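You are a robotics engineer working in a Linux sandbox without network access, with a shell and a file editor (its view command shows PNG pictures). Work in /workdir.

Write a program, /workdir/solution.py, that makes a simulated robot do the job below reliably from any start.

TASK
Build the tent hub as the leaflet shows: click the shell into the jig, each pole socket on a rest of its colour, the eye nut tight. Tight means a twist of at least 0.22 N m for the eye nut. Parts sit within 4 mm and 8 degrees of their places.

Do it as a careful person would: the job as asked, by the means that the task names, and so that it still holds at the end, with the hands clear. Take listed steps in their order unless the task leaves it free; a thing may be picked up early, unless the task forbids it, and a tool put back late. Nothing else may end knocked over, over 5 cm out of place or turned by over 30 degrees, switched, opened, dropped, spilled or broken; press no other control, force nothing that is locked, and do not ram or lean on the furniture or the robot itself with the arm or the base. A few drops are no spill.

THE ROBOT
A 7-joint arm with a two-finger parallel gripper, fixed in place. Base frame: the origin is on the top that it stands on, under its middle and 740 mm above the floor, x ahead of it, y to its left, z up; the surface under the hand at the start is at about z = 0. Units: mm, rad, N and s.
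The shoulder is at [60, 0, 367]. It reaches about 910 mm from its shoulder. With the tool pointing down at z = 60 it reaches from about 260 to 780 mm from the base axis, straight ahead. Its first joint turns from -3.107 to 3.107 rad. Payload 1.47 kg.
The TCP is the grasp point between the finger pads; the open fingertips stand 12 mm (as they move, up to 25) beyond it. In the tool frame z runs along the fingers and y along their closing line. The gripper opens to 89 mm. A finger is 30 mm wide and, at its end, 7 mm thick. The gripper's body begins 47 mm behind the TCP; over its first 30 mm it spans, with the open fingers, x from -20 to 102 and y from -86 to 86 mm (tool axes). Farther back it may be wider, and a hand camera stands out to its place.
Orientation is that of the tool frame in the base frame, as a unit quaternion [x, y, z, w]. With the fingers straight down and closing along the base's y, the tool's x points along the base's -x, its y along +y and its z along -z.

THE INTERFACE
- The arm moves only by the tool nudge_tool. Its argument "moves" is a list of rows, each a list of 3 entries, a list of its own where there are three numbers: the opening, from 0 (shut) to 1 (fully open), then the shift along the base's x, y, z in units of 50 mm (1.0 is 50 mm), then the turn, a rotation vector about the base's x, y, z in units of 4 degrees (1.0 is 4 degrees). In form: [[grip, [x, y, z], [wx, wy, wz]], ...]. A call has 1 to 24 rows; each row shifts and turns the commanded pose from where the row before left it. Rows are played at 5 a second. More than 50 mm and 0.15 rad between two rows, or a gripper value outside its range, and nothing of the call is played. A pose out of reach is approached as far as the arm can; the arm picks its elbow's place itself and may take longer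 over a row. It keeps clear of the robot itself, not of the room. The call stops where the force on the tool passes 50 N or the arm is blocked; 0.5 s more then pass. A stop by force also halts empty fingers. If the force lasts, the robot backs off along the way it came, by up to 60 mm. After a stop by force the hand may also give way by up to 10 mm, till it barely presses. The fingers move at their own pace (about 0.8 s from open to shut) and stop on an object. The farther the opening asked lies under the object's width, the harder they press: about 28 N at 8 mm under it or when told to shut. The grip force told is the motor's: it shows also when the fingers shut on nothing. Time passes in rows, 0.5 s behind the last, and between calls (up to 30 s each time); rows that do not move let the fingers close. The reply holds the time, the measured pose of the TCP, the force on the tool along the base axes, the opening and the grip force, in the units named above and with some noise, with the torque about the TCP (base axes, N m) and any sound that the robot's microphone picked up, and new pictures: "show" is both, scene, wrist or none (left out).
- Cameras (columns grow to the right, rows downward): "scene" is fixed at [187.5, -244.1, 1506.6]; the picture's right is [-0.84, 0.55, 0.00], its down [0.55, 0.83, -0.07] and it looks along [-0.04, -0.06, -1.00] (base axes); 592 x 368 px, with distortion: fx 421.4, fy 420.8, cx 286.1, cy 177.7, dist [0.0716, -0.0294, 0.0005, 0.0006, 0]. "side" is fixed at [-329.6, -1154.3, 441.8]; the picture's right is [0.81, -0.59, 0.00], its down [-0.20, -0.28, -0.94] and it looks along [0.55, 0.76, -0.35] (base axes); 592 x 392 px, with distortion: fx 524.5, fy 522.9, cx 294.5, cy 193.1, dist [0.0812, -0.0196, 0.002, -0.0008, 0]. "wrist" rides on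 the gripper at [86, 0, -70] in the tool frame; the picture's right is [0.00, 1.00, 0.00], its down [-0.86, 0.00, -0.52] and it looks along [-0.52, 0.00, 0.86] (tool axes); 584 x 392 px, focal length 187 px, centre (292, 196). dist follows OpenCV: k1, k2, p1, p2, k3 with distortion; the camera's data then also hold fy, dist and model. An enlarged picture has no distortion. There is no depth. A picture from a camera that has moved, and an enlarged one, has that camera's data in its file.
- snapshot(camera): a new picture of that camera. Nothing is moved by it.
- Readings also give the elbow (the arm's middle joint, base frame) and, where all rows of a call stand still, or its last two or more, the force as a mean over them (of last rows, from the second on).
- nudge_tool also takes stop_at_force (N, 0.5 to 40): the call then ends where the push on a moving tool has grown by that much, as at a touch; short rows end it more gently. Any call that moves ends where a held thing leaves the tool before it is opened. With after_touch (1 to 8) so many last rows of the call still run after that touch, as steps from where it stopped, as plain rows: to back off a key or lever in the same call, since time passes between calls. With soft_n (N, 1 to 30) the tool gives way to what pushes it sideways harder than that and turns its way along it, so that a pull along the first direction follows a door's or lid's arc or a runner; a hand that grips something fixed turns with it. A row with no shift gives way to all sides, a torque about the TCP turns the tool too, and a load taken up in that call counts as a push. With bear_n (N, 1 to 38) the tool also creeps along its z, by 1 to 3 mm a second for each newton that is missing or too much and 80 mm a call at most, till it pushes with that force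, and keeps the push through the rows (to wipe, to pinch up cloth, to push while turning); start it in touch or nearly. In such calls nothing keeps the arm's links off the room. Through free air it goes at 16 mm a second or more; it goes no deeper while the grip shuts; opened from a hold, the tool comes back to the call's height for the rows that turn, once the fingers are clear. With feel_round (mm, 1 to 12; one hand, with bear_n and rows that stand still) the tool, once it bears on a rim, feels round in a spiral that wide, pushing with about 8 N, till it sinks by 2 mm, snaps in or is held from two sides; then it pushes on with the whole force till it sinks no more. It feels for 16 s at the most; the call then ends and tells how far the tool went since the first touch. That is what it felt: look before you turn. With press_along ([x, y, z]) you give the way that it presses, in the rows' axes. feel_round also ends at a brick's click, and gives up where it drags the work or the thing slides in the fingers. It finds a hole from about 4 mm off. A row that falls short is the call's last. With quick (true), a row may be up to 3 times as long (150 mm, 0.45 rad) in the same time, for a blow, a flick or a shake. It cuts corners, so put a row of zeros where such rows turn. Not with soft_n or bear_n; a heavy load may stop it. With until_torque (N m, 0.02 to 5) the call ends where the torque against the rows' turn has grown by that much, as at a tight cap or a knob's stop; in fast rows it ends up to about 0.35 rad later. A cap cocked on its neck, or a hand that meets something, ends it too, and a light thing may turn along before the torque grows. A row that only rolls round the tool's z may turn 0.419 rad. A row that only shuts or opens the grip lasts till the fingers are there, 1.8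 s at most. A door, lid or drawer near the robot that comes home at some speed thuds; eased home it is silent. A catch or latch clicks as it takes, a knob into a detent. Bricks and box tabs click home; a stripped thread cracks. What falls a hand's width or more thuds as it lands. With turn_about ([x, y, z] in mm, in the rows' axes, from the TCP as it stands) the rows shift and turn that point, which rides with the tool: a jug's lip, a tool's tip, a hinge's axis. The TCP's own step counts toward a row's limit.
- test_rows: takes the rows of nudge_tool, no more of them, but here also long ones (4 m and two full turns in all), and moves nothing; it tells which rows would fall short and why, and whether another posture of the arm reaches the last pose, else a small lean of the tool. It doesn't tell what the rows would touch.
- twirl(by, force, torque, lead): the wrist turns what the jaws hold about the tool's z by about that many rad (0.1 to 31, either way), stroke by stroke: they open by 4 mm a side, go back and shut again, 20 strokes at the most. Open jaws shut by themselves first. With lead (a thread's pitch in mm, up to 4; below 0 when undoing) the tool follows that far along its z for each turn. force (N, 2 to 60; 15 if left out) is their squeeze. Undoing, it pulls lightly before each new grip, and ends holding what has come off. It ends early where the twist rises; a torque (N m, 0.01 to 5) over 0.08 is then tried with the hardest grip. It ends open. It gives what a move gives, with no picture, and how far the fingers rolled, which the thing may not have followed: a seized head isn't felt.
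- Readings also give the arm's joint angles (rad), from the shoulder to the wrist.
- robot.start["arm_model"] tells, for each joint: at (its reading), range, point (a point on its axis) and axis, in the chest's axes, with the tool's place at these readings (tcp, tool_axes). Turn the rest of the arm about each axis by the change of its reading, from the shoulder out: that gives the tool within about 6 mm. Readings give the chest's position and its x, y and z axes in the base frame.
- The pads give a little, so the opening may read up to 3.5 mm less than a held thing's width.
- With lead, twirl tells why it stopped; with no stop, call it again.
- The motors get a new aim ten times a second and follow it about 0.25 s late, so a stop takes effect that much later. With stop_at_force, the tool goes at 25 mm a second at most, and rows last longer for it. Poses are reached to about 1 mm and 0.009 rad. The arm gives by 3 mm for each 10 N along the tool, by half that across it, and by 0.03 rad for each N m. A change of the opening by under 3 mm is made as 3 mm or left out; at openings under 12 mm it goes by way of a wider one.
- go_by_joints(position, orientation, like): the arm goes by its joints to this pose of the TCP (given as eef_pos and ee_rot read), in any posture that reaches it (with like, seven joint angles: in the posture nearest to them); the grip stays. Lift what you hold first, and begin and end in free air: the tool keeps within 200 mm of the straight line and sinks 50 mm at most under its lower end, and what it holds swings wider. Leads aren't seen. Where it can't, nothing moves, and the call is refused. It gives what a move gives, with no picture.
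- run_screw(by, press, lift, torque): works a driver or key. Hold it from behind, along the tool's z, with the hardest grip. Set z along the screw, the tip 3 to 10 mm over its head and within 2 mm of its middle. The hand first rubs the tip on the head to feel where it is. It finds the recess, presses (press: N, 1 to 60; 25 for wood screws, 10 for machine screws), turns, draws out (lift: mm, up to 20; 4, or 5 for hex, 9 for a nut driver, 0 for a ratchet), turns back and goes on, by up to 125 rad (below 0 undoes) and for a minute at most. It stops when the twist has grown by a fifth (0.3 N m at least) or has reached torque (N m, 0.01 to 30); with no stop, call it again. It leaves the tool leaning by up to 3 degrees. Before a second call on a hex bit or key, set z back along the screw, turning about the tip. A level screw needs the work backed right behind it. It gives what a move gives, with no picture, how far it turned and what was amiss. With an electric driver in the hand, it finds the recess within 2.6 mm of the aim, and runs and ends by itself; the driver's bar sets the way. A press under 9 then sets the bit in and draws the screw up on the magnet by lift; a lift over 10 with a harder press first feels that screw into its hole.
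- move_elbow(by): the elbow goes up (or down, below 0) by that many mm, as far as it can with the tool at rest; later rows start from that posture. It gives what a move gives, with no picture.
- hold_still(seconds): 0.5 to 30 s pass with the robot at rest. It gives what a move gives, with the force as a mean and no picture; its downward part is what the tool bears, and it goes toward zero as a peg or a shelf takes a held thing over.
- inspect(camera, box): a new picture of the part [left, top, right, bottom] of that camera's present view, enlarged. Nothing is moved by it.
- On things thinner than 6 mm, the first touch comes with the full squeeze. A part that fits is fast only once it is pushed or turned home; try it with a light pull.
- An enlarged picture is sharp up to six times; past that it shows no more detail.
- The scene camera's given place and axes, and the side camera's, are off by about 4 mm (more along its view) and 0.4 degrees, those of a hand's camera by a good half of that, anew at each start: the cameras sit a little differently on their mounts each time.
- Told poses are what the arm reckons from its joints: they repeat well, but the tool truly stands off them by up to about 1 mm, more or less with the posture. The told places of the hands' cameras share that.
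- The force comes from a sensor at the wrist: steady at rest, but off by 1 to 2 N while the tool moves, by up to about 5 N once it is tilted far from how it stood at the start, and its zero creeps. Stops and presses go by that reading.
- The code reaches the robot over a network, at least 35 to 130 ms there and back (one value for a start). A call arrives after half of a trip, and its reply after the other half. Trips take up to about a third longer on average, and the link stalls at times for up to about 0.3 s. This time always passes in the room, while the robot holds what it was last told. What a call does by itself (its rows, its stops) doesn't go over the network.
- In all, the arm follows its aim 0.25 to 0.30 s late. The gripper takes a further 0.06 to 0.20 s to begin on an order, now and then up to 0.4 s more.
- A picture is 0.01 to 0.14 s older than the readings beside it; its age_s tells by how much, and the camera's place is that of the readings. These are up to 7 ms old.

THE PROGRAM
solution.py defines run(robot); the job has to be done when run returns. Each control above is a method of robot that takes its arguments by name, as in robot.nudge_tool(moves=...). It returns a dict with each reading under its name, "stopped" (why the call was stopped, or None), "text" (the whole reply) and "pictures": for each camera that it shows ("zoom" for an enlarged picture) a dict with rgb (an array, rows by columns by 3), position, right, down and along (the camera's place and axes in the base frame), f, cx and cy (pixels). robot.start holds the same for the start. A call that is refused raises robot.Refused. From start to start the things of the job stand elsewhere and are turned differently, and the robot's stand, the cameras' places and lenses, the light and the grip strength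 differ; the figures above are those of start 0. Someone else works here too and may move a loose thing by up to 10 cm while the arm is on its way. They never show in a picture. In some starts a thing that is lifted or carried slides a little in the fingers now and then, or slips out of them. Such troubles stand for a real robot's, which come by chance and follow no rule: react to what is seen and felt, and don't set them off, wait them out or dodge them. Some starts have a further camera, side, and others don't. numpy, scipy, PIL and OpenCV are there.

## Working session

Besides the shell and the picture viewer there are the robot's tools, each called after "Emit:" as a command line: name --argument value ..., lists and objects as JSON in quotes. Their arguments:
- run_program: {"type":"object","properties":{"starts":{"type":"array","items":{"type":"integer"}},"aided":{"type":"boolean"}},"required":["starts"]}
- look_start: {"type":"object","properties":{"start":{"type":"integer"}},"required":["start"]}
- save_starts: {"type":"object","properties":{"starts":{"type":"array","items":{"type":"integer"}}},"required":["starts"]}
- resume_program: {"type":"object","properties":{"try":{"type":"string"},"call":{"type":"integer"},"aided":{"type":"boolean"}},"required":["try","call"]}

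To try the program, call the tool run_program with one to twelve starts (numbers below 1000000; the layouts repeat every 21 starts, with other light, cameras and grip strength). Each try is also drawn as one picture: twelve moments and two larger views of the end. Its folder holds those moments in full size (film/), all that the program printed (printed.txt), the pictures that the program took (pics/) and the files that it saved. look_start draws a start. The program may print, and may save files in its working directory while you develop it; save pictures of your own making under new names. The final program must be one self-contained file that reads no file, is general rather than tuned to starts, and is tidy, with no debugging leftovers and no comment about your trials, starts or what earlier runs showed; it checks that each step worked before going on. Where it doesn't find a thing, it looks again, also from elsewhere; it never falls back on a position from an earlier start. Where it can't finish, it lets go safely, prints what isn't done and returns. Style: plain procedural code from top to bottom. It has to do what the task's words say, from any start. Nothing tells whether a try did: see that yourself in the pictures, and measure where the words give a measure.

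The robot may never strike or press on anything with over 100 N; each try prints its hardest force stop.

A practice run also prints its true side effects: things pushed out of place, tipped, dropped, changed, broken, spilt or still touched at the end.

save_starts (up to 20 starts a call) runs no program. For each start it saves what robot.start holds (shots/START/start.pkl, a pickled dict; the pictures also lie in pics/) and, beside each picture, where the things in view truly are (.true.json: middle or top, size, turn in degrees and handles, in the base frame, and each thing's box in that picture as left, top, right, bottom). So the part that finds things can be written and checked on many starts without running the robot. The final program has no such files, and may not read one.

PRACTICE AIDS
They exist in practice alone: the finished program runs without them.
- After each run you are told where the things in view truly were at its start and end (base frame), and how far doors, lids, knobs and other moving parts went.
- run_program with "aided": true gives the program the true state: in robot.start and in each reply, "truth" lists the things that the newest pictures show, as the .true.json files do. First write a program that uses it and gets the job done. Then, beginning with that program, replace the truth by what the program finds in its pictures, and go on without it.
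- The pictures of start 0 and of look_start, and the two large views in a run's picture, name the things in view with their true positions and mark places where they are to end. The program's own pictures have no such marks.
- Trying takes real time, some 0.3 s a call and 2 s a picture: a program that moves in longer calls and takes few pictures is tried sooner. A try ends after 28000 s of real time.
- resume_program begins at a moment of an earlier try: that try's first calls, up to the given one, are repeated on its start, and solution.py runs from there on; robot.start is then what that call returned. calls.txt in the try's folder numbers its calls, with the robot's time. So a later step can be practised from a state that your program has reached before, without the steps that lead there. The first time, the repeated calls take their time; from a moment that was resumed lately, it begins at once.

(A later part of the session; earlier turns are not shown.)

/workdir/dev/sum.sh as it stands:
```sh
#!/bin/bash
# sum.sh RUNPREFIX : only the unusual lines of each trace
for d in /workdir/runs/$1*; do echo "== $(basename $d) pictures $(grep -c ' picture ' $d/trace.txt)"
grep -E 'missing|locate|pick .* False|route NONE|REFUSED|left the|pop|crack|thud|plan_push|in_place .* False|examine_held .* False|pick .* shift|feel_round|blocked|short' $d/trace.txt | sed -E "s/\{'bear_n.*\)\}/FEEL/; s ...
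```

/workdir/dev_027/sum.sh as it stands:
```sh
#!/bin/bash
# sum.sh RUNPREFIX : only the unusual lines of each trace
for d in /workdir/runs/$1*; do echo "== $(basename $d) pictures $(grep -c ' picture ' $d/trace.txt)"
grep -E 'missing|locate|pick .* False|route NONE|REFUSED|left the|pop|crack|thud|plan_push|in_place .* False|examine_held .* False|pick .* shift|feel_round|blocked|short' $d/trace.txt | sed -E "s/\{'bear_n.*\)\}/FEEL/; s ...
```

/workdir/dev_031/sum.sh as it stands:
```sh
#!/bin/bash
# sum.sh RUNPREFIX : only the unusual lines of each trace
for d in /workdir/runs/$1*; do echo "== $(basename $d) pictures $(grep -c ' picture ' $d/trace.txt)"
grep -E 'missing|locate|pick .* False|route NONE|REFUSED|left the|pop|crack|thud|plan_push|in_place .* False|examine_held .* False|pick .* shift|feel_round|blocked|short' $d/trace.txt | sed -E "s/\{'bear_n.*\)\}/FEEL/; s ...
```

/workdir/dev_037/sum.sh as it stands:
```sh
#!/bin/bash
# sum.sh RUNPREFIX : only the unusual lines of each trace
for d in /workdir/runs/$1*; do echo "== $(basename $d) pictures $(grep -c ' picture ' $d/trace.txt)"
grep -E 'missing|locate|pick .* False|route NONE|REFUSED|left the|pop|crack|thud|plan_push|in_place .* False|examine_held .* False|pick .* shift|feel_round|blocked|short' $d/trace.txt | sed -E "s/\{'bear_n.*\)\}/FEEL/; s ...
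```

Emit:
run_program --starts '[43,45,47,48,50,52,53,54]'

```text
start 43: the program ran to its end; ended at 871 s after 443 calls; force stops 0; side effects: none; picture: runs/039_start43/film.png
truly, at the start (base frame, mm): buffer ring middle [621.0, -496.0, 9.0], turned -28.0 degrees; blue pole socket middle [130.0, 288.0, 9.0], turned 5.0 degrees; blue pole socket middle [316.0, -130.0, 9.0], turned 90.0 degrees; blue pole socket middle [288.0, 155.0, 17.0], turned -135.0 degrees; blue pole socket middle [267.0, -65.0, 9.0], turned 170.0 degrees; red pole socket middle [238.0, 160.0, 17.0], turned 45.0 degrees; red pole socket middle [468.0, 85.0, 9.0], turned 23.0 degrees; hub cover middle [697.0, -178.0, 9.0], turned -77.0 degrees; thick washer middle [836.0, -228.0, 4.0], turned -169.0 degrees; hub shell middle [376.0, -263.0, 33.0], turned -16.0 degrees; eye nut middle [673.0, -342.0, 9.0], turned -102.0 degrees; leaflet middle [699.0, 105.0, 133.0], turned -44.0 degrees
truly, at the end (base frame, mm): buffer ring middle [488.0, -78.0, 26.0], turned 1.0 degrees; blue pole socket middle [536.0, -127.0, 26.0], turned -45.0 degrees; blue pole socket middle [439.0, -28.0, 26.0], turned 135.0 degrees; blue pole socket middle [556.0, -59.0, 26.0], turned 15.0 degrees; blue pole socket middle [507.0, -10.0, 26.0], turned 75.0 degrees; red pole socket middle [423.0, -95.0, 26.0], turned -165.0 degrees; red pole socket middle [471.0, -144.0, 26.0], turned -105.0 degrees; hub cover middle [488.0, -78.0, 45.0], turned -73.0 degrees; thick washer middle [488.0, -78.0, 58.0], turned 176.0 degrees; hub shell middle [488.0, -78.0, 38.0], turned 15.0 degrees; eye nut middle [488.0, -78.0, 88.0], turned 119.0 degrees; leaflet middle [699.0, 105.0, 133.0],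 turned -44.0 degrees; socket rest middle [283.0, 121.0, 9.0], turned -45.0 degrees
The tent hub is built and the eye nut is tight.

start 45: the program ran to its end; ended at 927 s after 477 calls; force stops 0; side effects: none; picture: runs/039_start45/film.png
truly, at the start (base frame, mm): buffer ring middle [685.0, -381.0, 9.0], turned -70.0 degrees; blue pole socket middle [74.0, 308.0, 9.0], turned -132.0 degrees; blue pole socket middle [248.0, 159.0, 17.0], turned -35.0 degrees; blue pole socket middle [276.0, 274.0, 9.0], turned 149.0 degrees; blue pole socket middle [412.0, 200.0, 9.0], turned -98.0 degrees; red pole socket middle [385.0, 341.0, 9.0], turned -112.0 degrees; red pole socket middle [242.0, -132.0, 9.0], turned 97.0 degrees; hub cover middle [739.0, -268.0, 9.0], turned 34.0 degrees; thick washer middle [489.0, -279.0, 4.0], turned 26.0 degrees; hub shell middle [558.0, -148.0, 33.0], turned 108.0 degrees; eye nut middle [344.0, -224.0, 9.0], turned 154.0 degrees
truly, at the end (base frame, mm): buffer ring middle [418.0, -7.0, 26.0], turned -38.0 degrees; blue pole socket middle [467.0, -57.0, 26.0], turned -45.0 degrees; blue pole socket middle [484.0, 12.0, 26.0], turned 15.0 degrees; blue pole socket middle [436.0, 61.0, 26.0], turned 75.0 degrees; blue pole socket middle [369.0, 42.0, 26.0], turned 135.0 degrees; red pole socket middle [351.0, -25.0, 26.0], turned -165.0 degrees; red pole socket middle [400.0, -73.0, 26.0], turned -105.0 degrees; hub cover middle [418.0, -7.0, 45.0], turned 49.0 degrees; thick washer middle [418.0, -7.0, 58.0], turned 55.0 degrees; hub shell middle [417.0, -7.0, 38.0], turned 135.0 degrees; eye nut middle [417.0, -7.0, 88.0], turned -46.0 degrees; leaflet middle [656.0, 199.0, 133.0], turned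 -49.0 degrees; socket rest middle [212.0, 191.0, 9.0], turned -45.0 degrees
The tent hub is built and the eye nut is tight.

start 47: the program ran to its end; ended at 867 s after 441 calls; force stops 0; side effects: none; picture: runs/039_start47/film.png
truly, at the start (base frame, mm): buffer ring middle [11.0, -530.0, 9.0], turned -178.0 degrees; blue pole socket middle [395.0, 121.0, 17.0], turned -128.0 degrees; blue pole socket middle [644.0, 53.0, 9.0], turned -23.0 degrees; blue pole socket middle [417.0, -162.0, 9.0], turned 81.0 degrees; blue pole socket middle [532.0, 73.0, 9.0], turned -126.0 degrees; red pole socket middle [173.0, -4.0, 9.0], turned 21.0 degrees; red pole socket middle [338.0, 71.0, 17.0], turned -34.0 degrees; hub cover middle [-142.0, -423.0, 9.0], turned -13.0 degrees; thick washer middle [290.0, -330.0, 4.0], turned 69.0 degrees; hub shell middle [10.0, -252.0, 33.0], turned -83.0 degrees; eye nut middle [180.0, -438.0, 9.0], turned -74.0 degrees; leaflet middle [490.0, -354.0, 133.0], turned -131.0 degrees
truly, at the end (base frame, mm): buffer ring middle [240.0, -170.0, 26.0], turned -100.0 degrees; blue pole socket middle [290.0, -121.0, 26.0], turned 45.0 degrees; blue pole socket middle [258.0, -237.0, 26.0], turned -75.0 degrees; blue pole socket middle [307.0, -188.0, 26.0], turned -15.0 degrees; blue pole socket middle [192.0, -217.0, 26.0], turned -135.0 degrees; red pole socket middle [223.0, -103.0, 26.0], turned 105.0 degrees; red pole socket middle [174.0, -152.0, 26.0], turned 165.0 degrees; hub cover middle [241.0, -170.0, 45.0], turned 62.0 degrees; thick washer middle [241.0, -170.0, 58.0], turned 83.0 degrees; hub shell middle [240.0, -170.0, 38.0], turned -15.0 degrees; eye nut middle [240.0, -170.0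, 88.0], turned 89.0 degrees; leaflet middle [490.0, -354.0, 133.0], turned -131.0 degrees; socket rest middle [375.0, 118.0, 9.0], turned -124.0 degrees
The tent hub is built and the eye nut is tight.

start 48: the program ran to its end; ended at 805 s after 412 calls; force stops 0; side effects: none; picture: runs/039_start48/film.png
truly, at the start (base frame, mm): buffer ring middle [340.0, -245.0, 9.0], turned 107.0 degrees; blue pole socket middle [167.0, 258.0, 9.0], turned 18.0 degrees; blue pole socket middle [246.0, -198.0, 9.0], turned -160.0 degrees; blue pole socket middle [482.0, 48.0, 9.0], turned -46.0 degrees; blue pole socket middle [359.0, 173.0, 9.0], turned 145.0 degrees; red pole socket middle [238.0, 89.0, 17.0], turned 45.0 degrees; red pole socket middle [322.0, 4.0, 17.0], turned 45.0 degrees; hub cover middle [741.0, -476.0, 9.0], turned -134.0 degrees; thick washer middle [667.0, -414.0, 4.0], turned 58.0 degrees; hub shell middle [683.0, -229.0, 33.0], turned -106.0 degrees; eye nut middle [439.0, -356.0, 9.0], turned 11.0 degrees
truly, at the end (base frame, mm): buffer ring middle [488.0, -148.0, 26.0], turned 122.0 degrees; blue pole socket middle [555.0, -131.0, 26.0], turned 15.0 degrees; blue pole socket middle [506.0, -83.0, 26.0], turned 75.0 degrees; blue pole socket middle [536.0, -197.0, 26.0], turned -45.0 degrees; blue pole socket middle [439.0, -99.0, 26.0], turned 135.0 degrees; red pole socket middle [421.0, -167.0, 26.0], turned -165.0 degrees; red pole socket middle [469.0, -215.0, 26.0], turned -105.0 degrees; hub cover middle [488.0, -149.0, 45.0], turned -121.0 degrees; thick washer middle [488.0, -149.0, 58.0], turned 88.0 degrees; hub shell middle [488.0, -148.0, 38.0], turned -105.0 degrees; eye nut middle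 [488.0, -148.0, 88.0], turned 103.0 degrees; leaflet middle [780.0, -3.0, 133.0], turned -46.0 degrees; socket rest middle [283.0, 50.0, 9.0], turned -45.0 degrees
The tent hub is built and the eye nut is tight.

start 50: the program ran to its end; ended at 876 s after 440 calls; force stops 0; side effects: none; picture: runs/039_start50/film.png
truly, at the start (base frame, mm): buffer ring middle [688.0, -466.0, 9.0], turned -32.0 degrees; blue pole socket middle [418.0, 137.0, 9.0], turned -90.0 degrees; blue pole socket middle [346.0, -169.0, 9.0], turned 160.0 degrees; blue pole socket middle [301.0, 96.0, 17.0], turned 45.0 degrees; blue pole socket middle [525.0, 71.0, 9.0], turned -22.0 degrees; red pole socket middle [273.0, 125.0, 17.0], turned 45.0 degrees; red pole socket middle [360.0, 236.0, 9.0], turned -3.0 degrees; hub cover middle [849.0, -247.0, 9.0], turned -80.0 degrees; thick washer middle [453.0, -424.0, 4.0], turned 56.0 degrees; hub shell middle [691.0, -197.0, 33.0], turned 58.0 degrees; eye nut middle [668.0, -338.0, 9.0], turned -116.0 degrees; socket rest middle [318.0, 85.0, 9.0], turned -45.0 degrees
truly, at the end (base frame, mm): buffer ring middle [524.0, -113.0, 26.0], turned -1.0 degrees; blue pole socket middle [542.0, -46.0, 26.0], turned 75.0 degrees; blue pole socket middle [474.0, -64.0, 26.0], turned 135.0 degrees; blue pole socket middle [590.0, -95.0, 26.0], turned 16.0 degrees; blue pole socket middle [572.0, -163.0, 26.0], turned -44.0 degrees; red pole socket middle [457.0, -131.0, 26.0], turned -164.0 degrees; red pole socket middle [505.0, -179.0, 26.0], turned -104.0 degrees; hub cover middle [524.0, -113.0, 45.0], turned -81.0 degrees; thick washer middle [524.0, -113.0, 58.0], turned 86.0 degrees; hub shell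 middle [523.0, -113.0, 38.0], turned 74.0 degrees; eye nut middle [523.0, -113.0, 88.0], turned 120.0 degrees; leaflet middle [706.0, 121.0, 133.0], turned -40.0 degrees; socket rest middle [318.0, 85.0, 9.0], turned -45.0 degrees
The tent hub is built and the eye nut is tight.

start 52: the program ran to its end; ended at 852 s after 443 calls; force stops 0; side effects: none; picture: runs/039_start52/film.png
truly, at the start (base frame, mm): buffer ring middle [558.0, -279.0, 9.0], turned -129.0 degrees; blue pole socket middle [166.0, 114.0, 17.0], turned 60.0 degrees; blue pole socket middle [484.0, 82.0, 9.0], turned -102.0 degrees; blue pole socket middle [235.0, 73.0, 17.0], turned 60.0 degrees; blue pole socket middle [395.0, 170.0, 9.0], turned 121.0 degrees; red pole socket middle [200.0, 94.0, 17.0], turned 60.0 degrees; red pole socket middle [348.0, -228.0, 9.0], turned 27.0 degrees; hub cover middle [708.0, -389.0, 9.0], turned 164.0 degrees; thick washer middle [424.0, -291.0, 4.0], turned 148.0 degrees; hub shell middle [730.0, -162.0, 33.0], turned -50.0 degrees; eye nut middle [840.0, -194.0, 9.0], turned -129.0 degrees
truly, at the end (base frame, mm): buffer ring middle [523.0, -113.0, 26.0], turned -99.0 degrees; blue pole socket middle [474.0, -64.0, 26.0], turned 135.0 degrees; blue pole socket middle [573.0, -162.0, 26.0], turned -45.0 degrees; blue pole socket middle [589.0, -95.0, 26.0], turned 15.0 degrees; blue pole socket middle [541.0, -46.0, 26.0], turned 75.0 degrees; red pole socket middle [457.0, -132.0, 26.0], turned -165.0 degrees; red pole socket middle [506.0, -180.0, 26.0], turned -105.0 degrees; hub cover middle [524.0, -114.0, 45.0], turned -180.0 degrees; thick washer middle [524.0, -114.0, 58.0], turned 178.0 degrees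; hub shell middle [523.0, -113.0, 38.0], turned -45.0 degrees; eye nut middle [523.0, -113.0, 88.0], turned -62.0 degrees; leaflet middle [689.0, 132.0, 133.0], turned -42.0 degrees; socket rest middle [253.0, 67.0, 9.0], turned -30.0 degrees
The tent hub is built and the eye nut is tight.

start 53: the program ran to its end; ended at 910 s after 453 calls; force stops 0; side effects: none; picture: runs/039_start53/film.png
truly, at the start (base frame, mm): buffer ring middle [766.0, -94.0, 9.0], turned -110.0 degrees; blue pole socket middle [314.0, 301.0, 9.0], turned -60.0 degrees; blue pole socket middle [279.0, -161.0, 9.0], turned -127.0 degrees; blue pole socket middle [283.0, -18.0, 9.0], turned -111.0 degrees; blue pole socket middle [259.0, 139.0, 17.0], turned 45.0 degrees; red pole socket middle [108.0, 318.0, 9.0], turned -159.0 degrees; red pole socket middle [524.0, 131.0, 9.0], turned -22.0 degrees; hub cover middle [432.0, -377.0, 9.0], turned 47.0 degrees; thick washer middle [539.0, -280.0, 4.0], turned 170.0 degrees; hub shell middle [662.0, -216.0, 33.0], turned -76.0 degrees; eye nut middle [373.0, -230.0, 9.0], turned 64.0 degrees
truly, at the end (base frame, mm): buffer ring middle [452.0, -42.0, 26.0], turned -68.0 degrees; blue pole socket middle [404.0, 7.0, 26.0], turned 135.0 degrees; blue pole socket middle [502.0, -92.0, 26.0], turned -45.0 degrees; blue pole socket middle [471.0, 24.0, 26.0], turned 75.0 degrees; blue pole socket middle [520.0, -25.0, 26.0], turned 15.0 degrees; red pole socket middle [386.0, -61.0, 26.0], turned -165.0 degrees; red pole socket middle [435.0, -109.0, 26.0], turned -105.0 degrees; hub cover middle [453.0, -43.0, 45.0], turned 92.0 degrees; thick washer middle [453.0, -43.0, 58.0], turned -160.0 degrees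; hub shell middle [453.0, -42.0, 38.0], turned -45.0 degrees; eye nut middle [453.0, -42.0, 88.0], turned -62.0 degrees; leaflet middle [684.0, 186.0, 133.0], turned -46.0 degrees; socket rest middle [247.0, 156.0, 9.0], turned -45.0 degrees
The tent hub is built and the eye nut is tight.

start 54: the program ran to its end; ended at 823 s after 422 calls; force stops 0; side effects: none; picture: runs/039_start54/film.png
truly, at the start (base frame, mm): buffer ring middle [806.0, -368.0, 9.0], turned 27.0 degrees; blue pole socket middle [209.0, 321.0, 9.0], turned -127.0 degrees; blue pole socket middle [289.0, -258.0, 9.0], turned -5.0 degrees; blue pole socket middle [237.0, -15.0, 17.0], turned -81.0 degrees; blue pole socket middle [303.0, -110.0, 9.0], turned 92.0 degrees; red pole socket middle [413.0, 122.0, 9.0], turned 150.0 degrees; red pole socket middle [301.0, 224.0, 9.0], turned 152.0 degrees; hub cover middle [462.0, -339.0, 9.0], turned 98.0 degrees; thick washer middle [724.0, -310.0, 4.0], turned 60.0 degrees; hub shell middle [640.0, -267.0, 33.0], turned 43.0 degrees; eye nut middle [510.0, -449.0, 9.0], turned -143.0 degrees
truly, at the end (base frame, mm): buffer ring middle [452.0, -113.0, 26.0], turned 40.0 degrees; blue pole socket middle [404.0, -64.0, 26.0], turned 135.0 degrees; blue pole socket middle [519.0, -95.0, 26.0], turned 15.0 degrees; blue pole socket middle [501.0, -161.0, 26.0], turned -45.0 degrees; blue pole socket middle [471.0, -46.0, 26.0], turned 75.0 degrees; red pole socket middle [435.0, -180.0, 26.0], turned -105.0 degrees; red pole socket middle [385.0, -131.0, 26.0], turned -165.0 degrees; hub cover middle [453.0, -113.0, 45.0], turned 129.0 degrees; thick washer middle [453.0, -113.0, 58.0], turned 74.0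 degrees; hub shell middle [453.0, -113.0, 38.0], turned 75.0 degrees; eye nut middle [453.0, -113.0, 88.0], turned -62.0 degrees; leaflet middle [702.0, 67.0, 133.0], turned -38.0 degrees; socket rest middle [225.0, 79.0, 9.0], turned -53.0 degrees
The tent hub is built and the eye nut is tight.
```

```bash
cd /workdir; W=170 dev/sum.sh 039; grep -h "tighten end" -B1 runs/039*/trace.txt | cut -c1-120
```

```text
== 039_start43 pictures 64
  > survey missing [] (44.6s)
79 nudge 2 FEEL t174 [493.1 -78.1  57.1] F [-0.3, -0.6, 0.5] T 0.02 w 35.2 10.6  stopped in row 2: it sank and bears again, or is held from t mean force: [-1.52, -0.34, 3
  > pick blue socket seat False
220 nudge 4  t418 [ 696.7 -178.4   65.6] F [-0.1, -0.3, -0.6] T 0.03 w 0.0 22.4  stopped in row 4: DROP
  > locate cover mark 0.06 [ 697.6 -179.     0.4] tilt 0.5 yaw -171.4
263 nudge 2 FEEL t506 [484.8 -78.4  85.4] F [0.0, 0.2, -0.5] T 0.07 w 30.1 27.5  stopped in row 2: it sank and bears again, or is held from t mean force: [-2.24, -0.24, 6
== 039_start45 pictures 72
  > survey missing [] (57.6s)
112 nudge 4  t235 [ 242.4 -126.5   63.4] F [0.0, -0.2, 0.6] T -0.01 w 0.0 22.5  stopped in row 4: DROP
  > locate red socket mark 0.11 [ 241.2 -133.1    9.5] tilt 89.7 yaw 97.2
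131 go_by   t280 [ 317.6 -123.5   82.1] F [0.0, -0.2, 0.6] T -0.01 w 0.0 20.8 [-0.33  0.09 -0.09  2.86  0.23  0.23 -0.62] DROP
  > locate red socket mark 0.05 [ 281.1 -227.3    9. ] tilt 89.5 yaw 10.5
  > plan_pick eye nut shift cost 3.2 [ 348.6 -219.5   25.8] tilt 0.0 yaw 66.0 op 50.8
  > plan_pick eye nut shift cost 1.7 [ 348.1 -219.5   25.8] tilt 0.0 yaw 65.8 op 50.8
  > pick eye nut shift True
458 nudge 2  t909 [417.1  -7.6 108.6] F [0.1, -0.3, 0.2] T 0.01 w 13.2 0.1  stopped in row 2: DROP
== 039_start47 pictures 68
8 go_by_joints REFUSED it found no way there; nothing moved
12 nudge 3  t38 [ 243.4 -173.9  150.1] F [-0.1, -0.2, 0.2] T 0.01 w 88.8 0.0   out of reach, approached as far as the arm can: row 3 (row 3: the arm would meet the robot'
  > survey missing [] (68.7s)
  > pick buffer ring seat False
  > locate buffer ring mark 0.05 [ -37.2 -506.3    0.6] tilt 1.8 yaw 0.0
91 nudge 2 FEEL t225 [ 240.6 -170.2   57.6] F [-0.1, 1.2, 1.1] T 0.0 w 35.2 9.0  stopped in row 2: it sank and bears again, or is held from t mean force: [-1.3, 1.0, 6.06
419 nudge 2  t848 [ 240.2 -169.6  108.6] F [0.0, 0.0, 0.4] T 0.0 w 13.2 0.0  stopped in row 2: DROP
== 039_start48 pictures 57
  > survey missing [] (46.7s)
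397 nudge 2  t790 [ 488.  -148.1  108.3] F [-0.4, -0.3, -0.5] T -0.01 w 13.6 0.1  stopped in row 2: DROP
== 039_start50 pictures 62
  > survey missing [] (51.7s)
43 nudge 2 FEEL t147 [ 523.4 -113.1   64.3] F [7.2, 1.7, 5.8] T -0.04 w 13.9 28.5   mean force: [1.02, 1.21, 6.9] | the tool went since the first touch: [-0.8, 0.1, 0.0]
  > pick red socket seat False
118 go_by   t268 [376.2  50.3  80.7] F [0.7, 0.6, 0.4] T 0.04 w 0.0 22.6 [-0.39  0.29  0.4   2.56  0.29  0.6   0.46] DROP
  > locate red socket mark 0.07 [356.7  52.8  16.8] tilt 89.5 yaw -34.9
== 039_start52 pictures 63
  > survey missing [] (48.5s)
108 nudge 2  t225 [204.9 100.7 104.9] F [0.0, -0.2, 0.1] T -0.01 w 0.0 22.0  stopped in row 2: DROP
  > locate red socket mark 0.06 [201.   93.1  16.7] tilt 89.8 yaw 59.8
  > plan_pick blue socket shift cost 11.2 [187.8 145.8  40.8] tilt 42.2 yaw 64.3 op 29.8
  > plan_pick blue socket shift cost 9.0 [186.7 144.2  41.3] tilt 35.3 yaw 63.5 op 29.8
  > pick blue socket shift True
  > plan_pick eye nut stand cost inf False op None
  > plan_pick eye nut shift cost inf False op None
  > plan_pick eye nut shift cost 6.6 [ 835.  -192.4   30.3] tilt 32.0 yaw 141.4 op 50.8
424 nudge 2  t835 [ 523.2 -113.7  108.7] F [0.6, 0.2, -0.1] T 0.01 w 12.5 0.1  stopped in row 2: DROP
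== 039_start53 pictures 65
  > survey missing [] (40.4s)
69 nudge 2 FEEL t177 [451.2 -42.   57.1] F [-1.0, 0.7, 8.0] T -0.08 w 35.5 10.0   mean force: [0.03, -0.39, 7.05] | the tool went since the first touch: [-1.3, 0.4, 0.0]
  > pick blue socket seat False
  > locate blue socket mark 0.13 [349.3 390.3   9.4] tilt 89.0 yaw -56.9
190 go_by   t400 [365.8 -14.6  84.6] F [0.0, 0.1, 0.1] T 0.0 w 0.0 22.7 [-0.11  0.13  0.05  2.77  0.08  0.31 -0.7 ] DROP
  > locate blue socket mark 0.05 [319.5  16.7  15.4] tilt 83.3 yaw 175.7
435 nudge 2  t893 [451.9 -42.1 108.1] F [0.0, -0.4, -0.3] T 0.0 w 13.1 0.1  stopped in row 2: DROP
== 039_start54 pictures 57
  > survey missing [] (54.7s)
75 nudge 2 FEEL t188 [ 448.  -111.6   52.8] F [-1.6, 1.0, 1.4] T -0.05 w 35.2 7.3  stopped in row 2: it sank and bears again, or is held from t mean force: [-1.99, 0.91, 
440 nudge 1  t867 [488.2 -78.2 107.9] F [-0.3, -0.1, -0.1] T 0.01 w 52.5 0.1   mean force: [-0.26, -0.09, 0.27]
  > tighten end [486.7 -78.5  62.7] (0.5s)
--
474 nudge 1  t923 [417.1  -7.5 108.4] F [0.1, -0.4, 0.4] T 0.01 w 51.6 0.1   mean force: [0.12, -0.48, 0.33]
  > tighten end [417.5  -7.5  62.4] (0.5s)
--
437 nudge 1  t864 [ 240.6 -169.9  107.9] F [-0.3, 0.1, 0.6] T -0.01 w 51.5 0.0   mean force: [-0.13, 0.35, 1.35]
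  > tighten end [ 240.1 -171.    62.5] (0.6s)
--
409 nudge 1  t801 [ 488.3 -147.9  107.7] F [0.0, -0.5, -0.3] T -0.01 w 51.5 0.1   mean force: [-0.09, -0.37, 0.24]
  > tighten end [ 488.8 -147.8   62.8] (0.5s)
--
437 nudge 1  t872 [ 523.7 -114.   108.4] F [-0.2, 0.1, 0.2] T -0.01 w 51.7 0.1   mean force: [-0.18, 0.2, 0.33]
  > tighten end [ 523.1 -115.2   62.9] (0.5s)
--
440 nudge 1  t848 [ 522.5 -113.6  108.3] F [0.5, 0.4, 0.0] T 0.02 w 51.5 0.1   mean force: [0.91, 0.02, 0.15]
  > tighten end [ 523.3 -114.6   63.2] (0.5s)
--
450 nudge 1  t906 [451.4 -42.5 106.9] F [-0.1, -0.4, -0.2] T 0.01 w 52.1 0.0   mean force: [0.29, -0.11, 0.28]
  > tighten end [452.3 -43.4  62.6] (0.5s)
--
419 nudge 1  t819 [ 452.6 -113.1  108.3] F [0.4, -0.6, -0.7] T 0.01 w 51.5 0.0   mean force: [0.51, -0.45, -0.59]
  > tighten end [ 453.5 -113.4   62.8] (0.5s)
```

View /workdir/runs/039_start47/film.png

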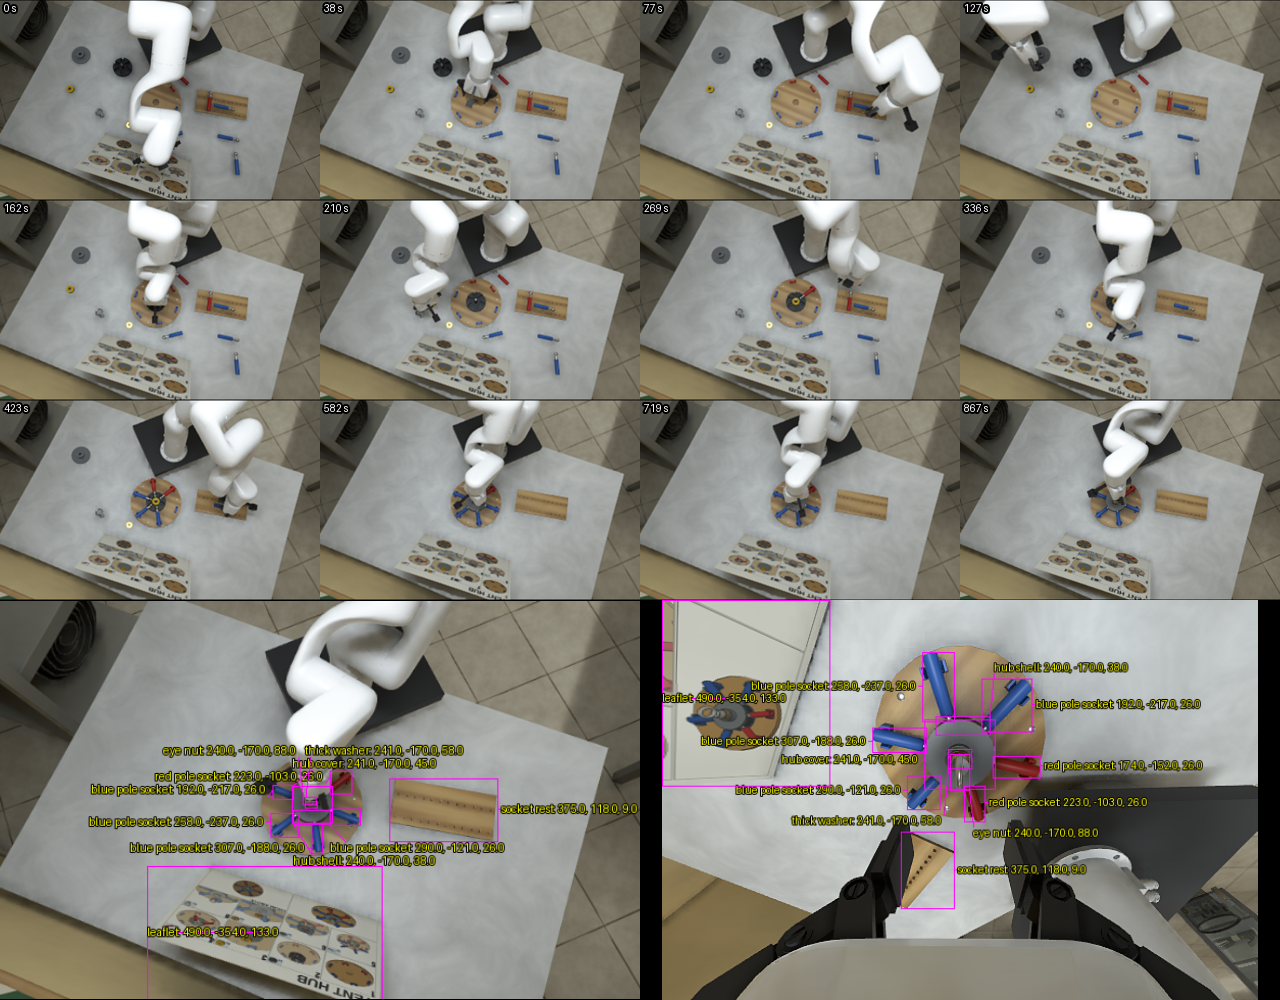

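Emit:
run_program --starts '[55,57,58,63,64,65,66,67,68,69,70,72]'

```text
start 55: the program ran to its end; ended at 834 s after 439 calls; force stops 0; side effects: none; picture: runs/040_start55/film.png
truly, at the start (base frame, mm): buffer ring middle [780.0, 203.0, 9.0], turned 167.0 degrees; blue pole socket middle [-21.0, 344.0, 9.0], turned 34.0 degrees; blue pole socket middle [108.0, 421.0, 9.0], turned -10.0 degrees; blue pole socket middle [403.0, 92.0, 9.0], turned 139.0 degrees; blue pole socket middle [220.0, 250.0, 17.0], turned -174.0 degrees; red pole socket middle [258.0, 305.0, 17.0], turned 7.0 degrees; red pole socket middle [429.0, 127.0, 9.0], turned -3.0 degrees; hub cover middle [741.0, 311.0, 9.0], turned -46.0 degrees; thick washer middle [603.0, 395.0, 4.0], turned 39.0 degrees; hub shell middle [662.0, 148.0, 33.0], turned 60.0 degrees; eye nut middle [578.0, 375.0, 10.0], turned -149.0 degrees; socket rest middle [172.0, 294.0, 9.0], turned -4.0 degrees; leaflet middle [487.0, 567.0, 133.0], turned 10.0 degrees
truly, at the end (base frame, mm): buffer ring middle [450.0, 290.0, 26.0], turned -162.0 degrees; blue pole socket middle [519.0, 290.0, 26.0], turned 0.0 degrees; blue pole socket middle [381.0, 290.0, 26.0], turned -180.0 degrees; blue pole socket middle [416.0, 350.0, 26.0], turned 120.0 degrees; blue pole socket middle [486.0, 350.0, 26.0], turned 60.0 degrees; red pole socket middle [416.0, 230.0, 26.0], turned -120.0 degrees; red pole socket middle [484.0, 231.0, 26.0], turned -60.0 degrees; hub cover middle [451.0, 290.0, 45.0], turned -31.0 degrees; thick washer middle [450.0, 290.0, 58.0], turned 41.0 degrees; hub shell middle [450.0, 290.0, 38.0], turned 60.0 degrees; eye nut middle [450.0, 290.0, 88.0],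 turned -16.0 degrees; leaflet middle [487.0, 567.0, 133.0], turned 10.0 degrees; socket rest middle [172.0, 294.0, 9.0], turned -4.0 degrees
The tent hub is built and the eye nut is tight.

start 57: the program ran to its end; ended at 950 s after 496 calls; force stops 0; side effects: none; picture: runs/040_start57/film.png
truly, at the start (base frame, mm): buffer ring middle [465.0, -538.0, 9.0], turned 19.0 degrees; blue pole socket middle [440.0, -47.0, 9.0], turned 59.0 degrees; blue pole socket middle [385.0, -143.0, 9.0], turned -25.0 degrees; blue pole socket middle [467.0, 93.0, 9.0], turned 102.0 degrees; blue pole socket middle [252.0, 25.0, 17.0], turned 26.0 degrees; red pole socket middle [422.0, 233.0, 9.0], turned 12.0 degrees; red pole socket middle [81.0, -222.0, 9.0], turned -78.0 degrees; hub cover middle [99.0, -630.0, 9.0], turned -147.0 degrees; thick washer middle [396.0, -499.0, 4.0], turned 134.0 degrees; hub shell middle [393.0, -405.0, 33.0], turned -94.0 degrees; eye nut middle [413.0, -702.0, 9.0], turned -103.0 degrees
truly, at the end (base frame, mm): buffer ring middle [290.0, -250.0, 26.0], turned 1.0 degrees; blue pole socket middle [349.0, -285.0, 26.0], turned -30.0 degrees; blue pole socket middle [291.0, -182.0, 26.0], turned 90.0 degrees; blue pole socket middle [350.0, -216.0, 26.0], turned 30.0 degrees; blue pole socket middle [290.0, -319.0, 26.0], turned -90.0 degrees; red pole socket middle [231.0, -285.0, 26.0], turned -150.0 degrees; red pole socket middle [231.0, -216.0, 26.0], turned 150.0 degrees; hub cover middle [290.0, -250.0, 45.0], turned -103.0 degrees; thick washer middle [290.0, -250.0, 58.0], turned 148.0 degrees; hub shell middle [290.0, -250.0, 38.0], turned -90.0 degrees; eye nut middle [290.0, -250.0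, 88.0], turned 90.0 degrees; leaflet middle [609.0, -177.0, 133.0], turned -91.0 degrees; socket rest middle [247.0, 45.0, 9.0], turned -64.0 degrees
The tent hub is built and the eye nut is tight.

start 58: the program ran to its end; ended at 782 s after 399 calls; force stops 0; side effects: none; picture: runs/040_start58/film.png
truly, at the start (base frame, mm): buffer ring middle [626.0, -297.0, 9.0], turned -95.0 degrees; blue pole socket middle [261.0, -71.0, 9.0], turned 115.0 degrees; blue pole socket middle [386.0, 11.0, 17.0], turned 45.0 degrees; blue pole socket middle [482.0, 90.0, 9.0], turned -117.0 degrees; blue pole socket middle [330.0, 68.0, 17.0], turned 45.0 degrees; red pole socket middle [336.0, -226.0, 9.0], turned -107.0 degrees; red pole socket middle [409.0, 170.0, 9.0], turned -126.0 degrees; hub cover middle [798.0, -217.0, 9.0], turned 37.0 degrees; thick washer middle [754.0, -413.0, 4.0], turned 44.0 degrees; hub shell middle [433.0, -321.0, 33.0], turned -69.0 degrees; eye nut middle [657.0, -367.0, 9.0], turned 146.0 degrees; socket rest middle [318.0, 85.0, 9.0], turned -45.0 degrees; leaflet middle [710.0, 123.0, 133.0], turned -50.0 degrees
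truly, at the end (base frame, mm): buffer ring middle [523.0, -113.0, 26.0], turned -75.0 degrees; blue pole socket middle [573.0, -162.0, 26.0], turned -45.0 degrees; blue pole socket middle [590.0, -95.0, 26.0], turned 15.0 degrees; blue pole socket middle [474.0, -64.0, 26.0], turned 135.0 degrees; blue pole socket middle [542.0, -47.0, 26.0], turned 75.0 degrees; red pole socket middle [506.0, -180.0, 26.0], turned -105.0 degrees; red pole socket middle [457.0, -131.0, 26.0], turned -165.0 degrees; hub cover middle [523.0, -113.0, 45.0], turned 36.0 degrees; thick washer middle [524.0, -113.0, 58.0], turned 61.0 degrees; hub shell middle [523.0, -113.0, 38.0], turned -45.0 degrees; eye nut middle [523.0, -113.0, 88.0], turned -61.0 degrees; leaflet middle [710.0, 123.0, 133.0], turned -50.0 degrees; socket rest middle [318.0, 85.0, 9.0], turned -45.0 degrees
The tent hub is built and the eye nut is tight.

start 63: the program ran to its end; ended at 874 s after 452 calls; force stops 0; side effects: none; picture: runs/040_start63/film.png
truly, at the start (base frame, mm): buffer ring middle [105.0, -546.0, 9.0], turned 166.0 degrees; blue pole socket middle [350.0, -99.0, 9.0], turned -135.0 degrees; blue pole socket middle [231.0, -165.0, 17.0], turned 0.0 degrees; blue pole socket middle [386.0, 33.0, 9.0], turned -139.0 degrees; blue pole socket middle [259.0, 32.0, 17.0], turned 87.0 degrees; red pole socket middle [29.0, -227.0, 9.0], turned -94.0 degrees; red pole socket middle [221.0, -213.0, 9.0], turned -176.0 degrees; hub cover middle [-8.0, -582.0, 9.0], turned 92.0 degrees; thick washer middle [221.0, -549.0, 4.0], turned 94.0 degrees; hub shell middle [342.0, -694.0, 33.0], turned 28.0 degrees; eye nut middle [375.0, -520.0, 9.0], turned 168.0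 degrees; leaflet middle [522.0, -396.0, 133.0], turned -90.0 degrees
truly, at the end (base frame, mm): buffer ring middle [240.0, -350.0, 26.0], turned 165.0 degrees; blue pole socket middle [300.0, -316.0, 26.0], turned 30.0 degrees; blue pole socket middle [299.0, -385.0, 26.0], turned -30.0 degrees; blue pole socket middle [240.0, -281.0, 26.0], turned 90.0 degrees; blue pole socket middle [240.0, -419.0, 26.0], turned -90.0 degrees; red pole socket middle [181.0, -385.0, 26.0], turned -150.0 degrees; red pole socket middle [180.0, -315.0, 26.0], turned 150.0 degrees; hub cover middle [240.0, -350.0, 45.0], turned 123.0 degrees; thick washer middle [240.0, -350.0, 58.0], turned 109.0 degrees; hub shell middle [240.0, -350.0, 38.0], turned 30.0 degrees; eye nut middle [240.0, -350.0, 88.0], turned 73.0 degrees; leaflet middle [522.0, -396.0, 133.0], turned -90.0 degrees; socket rest middle [235.0, -65.0, 9.0], turned -90.0 degrees
The tent hub is built and the eye nut is tight.

start 64: the program ran to its end; ended at 868 s after 429 calls; force stops 0; side effects: none; picture: runs/040_start64/film.png
truly, at the start (base frame, mm): buffer ring middle [621.0, -496.0, 9.0], turned -28.0 degrees; blue pole socket middle [130.0, 288.0, 9.0], turned 5.0 degrees; blue pole socket middle [316.0, -130.0, 9.0], turned 90.0 degrees; blue pole socket middle [288.0, 155.0, 17.0], turned -135.0 degrees; blue pole socket middle [267.0, -65.0, 9.0], turned 170.0 degrees; red pole socket middle [238.0, 160.0, 17.0], turned 45.0 degrees; red pole socket middle [468.0, 85.0, 9.0], turned 23.0 degrees; hub cover middle [697.0, -178.0, 9.0], turned -77.0 degrees; thick washer middle [836.0, -228.0, 4.0], turned -169.0 degrees; hub shell middle [376.0, -263.0, 33.0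], turned -16.0 degrees; eye nut middle [673.0, -342.0, 9.0], turned -102.0 degrees
truly, at the end (base frame, mm): buffer ring middle [488.0, -77.0, 26.0], turned -3.0 degrees; blue pole socket middle [538.0, -127.0, 26.0], turned -45.0 degrees; blue pole socket middle [439.0, -28.0, 26.0], turned 135.0 degrees; blue pole socket middle [556.0, -60.0, 26.0], turned 15.0 degrees; blue pole socket middle [507.0, -10.0, 26.0], turned 75.0 degrees; red pole socket middle [422.0, -95.0, 26.0], turned -165.0 degrees; red pole socket middle [470.0, -144.0, 26.0], turned -105.0 degrees; hub cover middle [489.0, -78.0, 45.0], turned -77.0 degrees; thick washer middle [489.0, -78.0, 58.0], turned -170.0 degrees; hub shell middle [488.0, -78.0, 38.0], turned 15.0 degrees; eye nut middle [488.0, -78.0, 88.0], turned 117.0 degrees; leaflet middle [699.0, 105.0, 133.0], turned -44.0 degrees; socket rest middle [283.0, 120.0, 9.0], turned -45.0 degrees
The tent hub is built and the eye nut is tight.

start 65: the program ran to its end; ended at 765 s after 398 calls; force stops 0; side effects: none; picture: runs/040_start65/film.png
truly, at the start (base frame, mm): buffer ring middle [603.0, -438.0, 9.0], turned 49.0 degrees; blue pole socket middle [302.0, 289.0, 9.0], turned -5.0 degrees; blue pole socket middle [410.0, 120.0, 9.0], turned -23.0 degrees; blue pole socket middle [198.0, -21.0, 9.0], turned -20.0 degrees; blue pole socket middle [363.0, 212.0, 9.0], turned -109.0 degrees; red pole socket middle [294.0, -196.0, 9.0], turned -57.0 degrees; red pole socket middle [64.0, 253.0, 9.0], turned -108.0 degrees; hub cover middle [798.0, -301.0, 9.0], turned 48.0 degrees; thick washer middle [449.0, -253.0, 4.0], turned -180.0 degrees; hub shell middle [638.0, -182.0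, 33.0], turned -37.0 degrees; eye nut middle [544.0, -310.0, 9.0], turned -150.0 degrees
truly, at the end (base frame, mm): buffer ring middle [453.0, -42.0, 26.0], turned 79.0 degrees; blue pole socket middle [500.0, -90.0, 26.0], turned -45.0 degrees; blue pole socket middle [519.0, -24.0, 26.0], turned 15.0 degrees; blue pole socket middle [470.0, 23.0, 26.0], turned 75.0 degrees; blue pole socket middle [404.0, 6.0, 26.0], turned 135.0 degrees; red pole socket middle [435.0, -109.0, 26.0], turned -105.0 degrees; red pole socket middle [386.0, -61.0, 26.0], turned -165.0 degrees; hub cover middle [453.0, -43.0, 45.0], turned 57.0 degrees; thick washer middle [453.0, -43.0, 58.0], turned -150.0 degrees; hub shell middle [453.0, -42.0, 38.0], turned -45.0 degrees; eye nut middle [453.0, -42.0, 88.0], turned -61.0 degrees; leaflet middle [680.0, 135.0, 133.0], turned -53.0 degrees; socket rest middle [247.0, 156.0, 9.0], turned -45.0 degrees
The tent hub is built and the eye nut is tight.

start 66: the program ran to its end; ended at 983 s after 538 calls; force stops 0; side effects: none; picture: runs/040_start66/film.png
truly, at the start (base frame, mm): buffer ring middle [685.0, -381.0, 9.0], turned -70.0 degrees; blue pole socket middle [74.0, 308.0, 9.0], turned -132.0 degrees; blue pole socket middle [248.0, 159.0, 17.0], turned -35.0 degrees; blue pole socket middle [276.0, 274.0, 9.0], turned 149.0 degrees; blue pole socket middle [412.0, 200.0, 9.0], turned -98.0 degrees; red pole socket middle [385.0, 341.0, 9.0], turned -112.0 degrees; red pole socket middle [242.0, -132.0, 9.0], turned 97.0 degrees; hub cover middle [739.0, -268.0, 9.0], turned 34.0 degrees; thick washer middle [489.0, -279.0, 4.0], turned 26.0 degrees; hub shell middle [558.0, -148.0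, 33.0], turned 108.0 degrees; eye nut middle [344.0, -224.0, 9.0], turned 154.0 degrees; leaflet middle [656.0, 199.0, 133.0], turned -49.0 degrees; socket rest middle [212.0, 191.0, 9.0], turned -45.0 degrees
truly, at the end (base frame, mm): buffer ring middle [417.0, -7.0, 27.0], turned -47.0 degrees; blue pole socket middle [486.0, 10.0, 27.0], turned 16.0 degrees; blue pole socket middle [466.0, -57.0, 27.0], turned -44.0 degrees; blue pole socket middle [437.0, 61.0, 27.0], turned 76.0 degrees; blue pole socket middle [368.0, 43.0, 27.0], turned 136.0 degrees; red pole socket middle [350.0, -24.0, 27.0], turned -164.0 degrees; red pole socket middle [398.0, -75.0, 27.0], turned -104.0 degrees; hub cover middle [418.0, -7.0, 46.0], turned 51.0 degrees; thick washer middle [418.0, -7.0, 59.0], turned 53.0 degrees; hub shell middle [417.0, -7.0, 39.0], turned 132.0 degrees; eye nut middle [417.0, -7.0, 89.0], turned -50.0 degrees; leaflet middle [656.0, 199.0, 133.0], turned -49.0 degrees; socket rest middle [212.0, 191.0, 9.0], turned -45.0 degrees
Stopped: the eye nut has jammed before its seat. Not done: eye nut.

start 67: the program ran to its end; ended at 898 s after 451 calls; force stops 0; side effects: none; picture: runs/040_start67/film.png
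truly, at the start (base frame, mm): buffer ring middle [456.0, 136.0, 9.0], turned 1.0 degrees; blue pole socket middle [572.0, -582.0, 9.0], turned 152.0 degrees; blue pole socket middle [484.0, -422.0, 9.0], turned -111.0 degrees; blue pole socket middle [666.0, -199.0, 9.0], turned 70.0 degrees; blue pole socket middle [733.0, -250.0, 9.0], turned -130.0 degrees; red pole socket middle [580.0, -491.0, 9.0], turned -23.0 degrees; red pole socket middle [571.0, -327.0, 9.0], turned -117.0 degrees; hub cover middle [225.0, -102.0, 9.0], turned 21.0 degrees; thick washer middle [557.0, -58.0, 4.0], turned -97.0 degrees; hub shell middle [397.0, 24.0, 33.0], turned -128.0 degrees; eye nut middle [351.0, -154.0, 9.0], turned 122.0 degrees
truly, at the end (base frame, mm): buffer ring middle [467.0, -241.0, 26.0], turned -28.0 degrees; blue pole socket middle [517.0, -291.0, 26.0], turned -45.0 degrees; blue pole socket middle [449.0, -307.0, 26.0], turned -105.0 degrees; blue pole socket middle [417.0, -192.0, 26.0], turned 135.0 degrees; blue pole socket middle [401.0, -258.0, 26.0], turned -165.0 degrees; red pole socket middle [534.0, -223.0, 26.0], turned 15.0 degrees; red pole socket middle [485.0, -174.0, 26.0], turned 75.0 degrees; hub cover middle [467.0, -241.0, 45.0], turned 22.0 degrees; thick washer middle [467.0, -241.0, 58.0], turned -127.0 degrees; hub shell middle [467.0, -240.0, 38.0], turned -165.0 degrees; eye nut middle [467.0, -240.0, 88.0], turned -76.0 degrees; leaflet middle [204.0, -413.0, 133.0], turned 133.0 degrees; socket rest middle [672.0, -438.0, 9.0], turned 135.0 degrees
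The tent hub is built and the eye nut is tight.

start 68: the program ran to its end; ended at 1011 s after 521 calls; force stops 0; side effects: none; picture: runs/040_start68/film.png
truly, at the start (base frame, mm): buffer ring middle [11.0, -530.0, 9.0], turned -178.0 degrees; blue pole socket middle [395.0, 121.0, 17.0], turned -128.0 degrees; blue pole socket middle [644.0, 53.0, 9.0], turned -23.0 degrees; blue pole socket middle [417.0, -162.0, 9.0], turned 81.0 degrees; blue pole socket middle [532.0, 73.0, 9.0], turned -126.0 degrees; red pole socket middle [173.0, -4.0, 9.0], turned 21.0 degrees; red pole socket middle [338.0, 71.0, 17.0], turned -34.0 degrees; hub cover middle [-142.0, -423.0, 9.0], turned -13.0 degrees; thick washer middle [290.0, -330.0, 4.0], turned 69.0 degrees; hub shell middle [10.0, -252.0, 33.0], turned -83.0 degrees; eye nut middle [180.0, -438.0, 9.0], turned -74.0 degrees; leaflet middle [490.0, -354.0, 133.0], turned -131.0 degrees
truly, at the end (base frame, mm): buffer ring middle [241.0, -170.0, 26.0], turned -149.0 degrees; blue pole socket middle [289.0, -121.0, 26.0], turned 45.0 degrees; blue pole socket middle [259.0, -237.0, 26.0], turned -75.0 degrees; blue pole socket middle [307.0, -188.0, 26.0], turned -15.0 degrees; blue pole socket middle [192.0, -218.0, 26.0], turned -135.0 degrees; red pole socket middle [224.0, -105.0, 26.0], turned 105.0 degrees; red pole socket middle [176.0, -152.0, 26.0], turned 165.0 degrees; hub cover middle [241.0, -170.0, 45.0], turned 64.0 degrees; thick washer middle [171.0, -100.0, 16.0], turned 114.0 degrees; hub shell middle [240.0, -170.0, 38.0], turned -15.0 degrees; eye nut middle [240.0, -170.0, 88.0], turned 105.0 degrees; leaflet middle [490.0, -354.0, 133.0], turned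 -131.0 degrees; socket rest middle [375.0, 118.0, 9.0], turned -124.0 degrees
The tent hub is built and the eye nut is tight.

start 69: the program ran to its end; ended at 1060 s after 520 calls; force stops 0; side effects: none; picture: runs/040_start69/film.png
truly, at the start (base frame, mm): buffer ring middle [340.0, -245.0, 9.0], turned 107.0 degrees; blue pole socket middle [167.0, 258.0, 9.0], turned 18.0 degrees; blue pole socket middle [246.0, -198.0, 9.0], turned -160.0 degrees; blue pole socket middle [482.0, 48.0, 9.0], turned -46.0 degrees; blue pole socket middle [359.0, 173.0, 9.0], turned 145.0 degrees; red pole socket middle [238.0, 89.0, 17.0], turned 45.0 degrees; red pole socket middle [322.0, 4.0, 17.0], turned 45.0 degrees; hub cover middle [741.0, -476.0, 9.0], turned -134.0 degrees; thick washer middle [667.0, -414.0, 4.0], turned 58.0 degrees; hub shell middle [683.0, -229.0, 33.0], turned -106.0 degrees; eye nut middle [439.0, -356.0, 9.0], turned 11.0 degrees; socket rest middle [283.0, 50.0, 9.0], turned -45.0 degrees; leaflet middle [780.0, -3.0, 133.0], turned -46.0 degrees
truly, at the end (base frame, mm): buffer ring middle [437.0, -372.0, 21.0], turned -75.0 degrees; blue pole socket middle [371.0, -368.0, 16.0], turned 177.0 degrees; blue pole socket middle [470.0, -432.0, 16.0], turned -59.0 degrees; blue pole socket middle [407.0, -311.0, 16.0], turned 117.0 degrees; blue pole socket middle [401.0, -430.0, 16.0], turned -121.0 degrees; red pole socket middle [505.0, -377.0, 16.0], turned -4.0 degrees; red pole socket middle [476.0, -317.0, 16.0], turned 54.0 degrees; hub cover middle [438.0, -372.0, 40.0], turned 44.0 degrees; thick washer middle [438.0, -372.0, 53.0], turned -109.0 degrees; hub shell middle [438.0, -372.0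, 33.0], turned 56.0 degrees; eye nut middle [438.0, -372.0, 90.0], turned 92.0 degrees; leaflet middle [780.0, -3.0, 133.0], turned -46.0 degrees
Stopped: the eye nut was not found. Not done: eye nut.

start 70: the program ran to its end; ended at 816 s after 418 calls; force stops 0; side effects: none; picture: runs/040_start70/film.png
truly, at the start (base frame, mm): buffer ring middle [231.0, -599.0, 9.0], turned -99.0 degrees; blue pole socket middle [199.0, 229.0, 9.0], turned 37.0 degrees; blue pole socket middle [357.0, 1.0, 9.0], turned -118.0 degrees; blue pole socket middle [373.0, -113.0, 9.0], turned 136.0 degrees; blue pole socket middle [45.0, -228.0, 9.0], turned -68.0 degrees; red pole socket middle [231.0, 95.0, 17.0], turned 0.0 degrees; red pole socket middle [256.0, 17.0, 17.0], turned 86.0 degrees; hub cover middle [168.0, -731.0, 9.0], turned 117.0 degrees; thick washer middle [371.0, -571.0, 4.0], turned -5.0 degrees; hub shell middle [288.0, -439.0, 33.0], turned -176.0 degrees; eye nut middle [106.0, -577.0, 9.0], turned -72.0 degrees; leaflet middle [538.0, -201.0, 133.0], turned -91.0 degrees
truly, at the end (base frame, mm): buffer ring middle [240.0, -250.0, 26.0], turned -69.0 degrees; blue pole socket middle [300.0, -284.0, 26.0], turned -30.0 degrees; blue pole socket middle [240.0, -319.0, 26.0], turned -90.0 degrees; blue pole socket middle [300.0, -215.0, 26.0], turned 30.0 degrees; blue pole socket middle [240.0, -182.0, 26.0], turned 90.0 degrees; red pole socket middle [180.0, -285.0, 26.0], turned -150.0 degrees; red pole socket middle [180.0, -216.0, 26.0], turned 150.0 degrees; hub cover middle [240.0, -250.0, 45.0], turned 88.0 degrees; thick washer middle [241.0, -250.0, 58.0], turned -12.0 degrees; hub shell middle [240.0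, -250.0, 38.0], turned -150.0 degrees; eye nut middle [240.0, -250.0, 88.0], turned 74.0 degrees; leaflet middle [538.0, -201.0, 133.0], turned -91.0 degrees; socket rest middle [235.0, 35.0, 9.0], turned -90.0 degrees
The tent hub is built and the eye nut is tight.

start 72: the program ran to its end; ended at 506 s after 265 calls; force stops 0; side effects: none; picture: runs/040_start72/film.png
truly, at the start (base frame, mm): buffer ring middle [804.0, -174.0, 9.0], turned 3.0 degrees; blue pole socket middle [314.0, -102.0, 9.0], turned 178.0 degrees; blue pole socket middle [423.0, -23.0, 9.0], turned -123.0 degrees; blue pole socket middle [301.0, 96.0, 17.0], turned 45.0 degrees; blue pole socket middle [502.0, 105.0, 9.0], turned 38.0 degrees; red pole socket middle [403.0, 272.0, 9.0], turned -134.0 degrees; red pole socket middle [402.0, 140.0, 9.0], turned -15.0 degrees; hub cover middle [724.0, -312.0, 9.0], turned 144.0 degrees; thick washer middle [456.0, -280.0, 4.0], turned 48.0 degrees; hub shell middle [559.0, -441.0, 33.0], turned 85.0 degrees; eye nut middle [726.0, -86.0, 9.0], turned 26.0 degrees; socket rest middle [318.0, 85.0, 9.0], turned -45.0 degrees
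truly, at the end (base frame, mm): buffer ring middle [523.0, -113.0, 26.0], turned -14.0 degrees; blue pole socket middle [314.0, -102.0, 9.0], turned 178.0 degrees; blue pole socket middle [423.0, -23.0, 9.0], turned -123.0 degrees; blue pole socket middle [301.0, 96.0, 17.0], turned 45.0 degrees; blue pole socket middle [519.0, 83.0, 9.0], turned 37.0 degrees; red pole socket middle [514.0, 114.0, 9.0], turned -153.0 degrees; red pole socket middle [505.0, -180.0, 26.0], turned -105.0 degrees; hub cover middle [724.0, -312.0, 9.0], turned 144.0 degrees; thick washer middle [456.0, -280.0, 4.0], turned 48.0 degrees; hub shell middle [523.0, -113.0, 38.0], turned 135.0 degrees; eye nut middle [726.0, -86.0, 9.0], turned 26.0 degrees
Stopped: the red socket was not found. Not done: sockets, cover, washer, eye nut.
```

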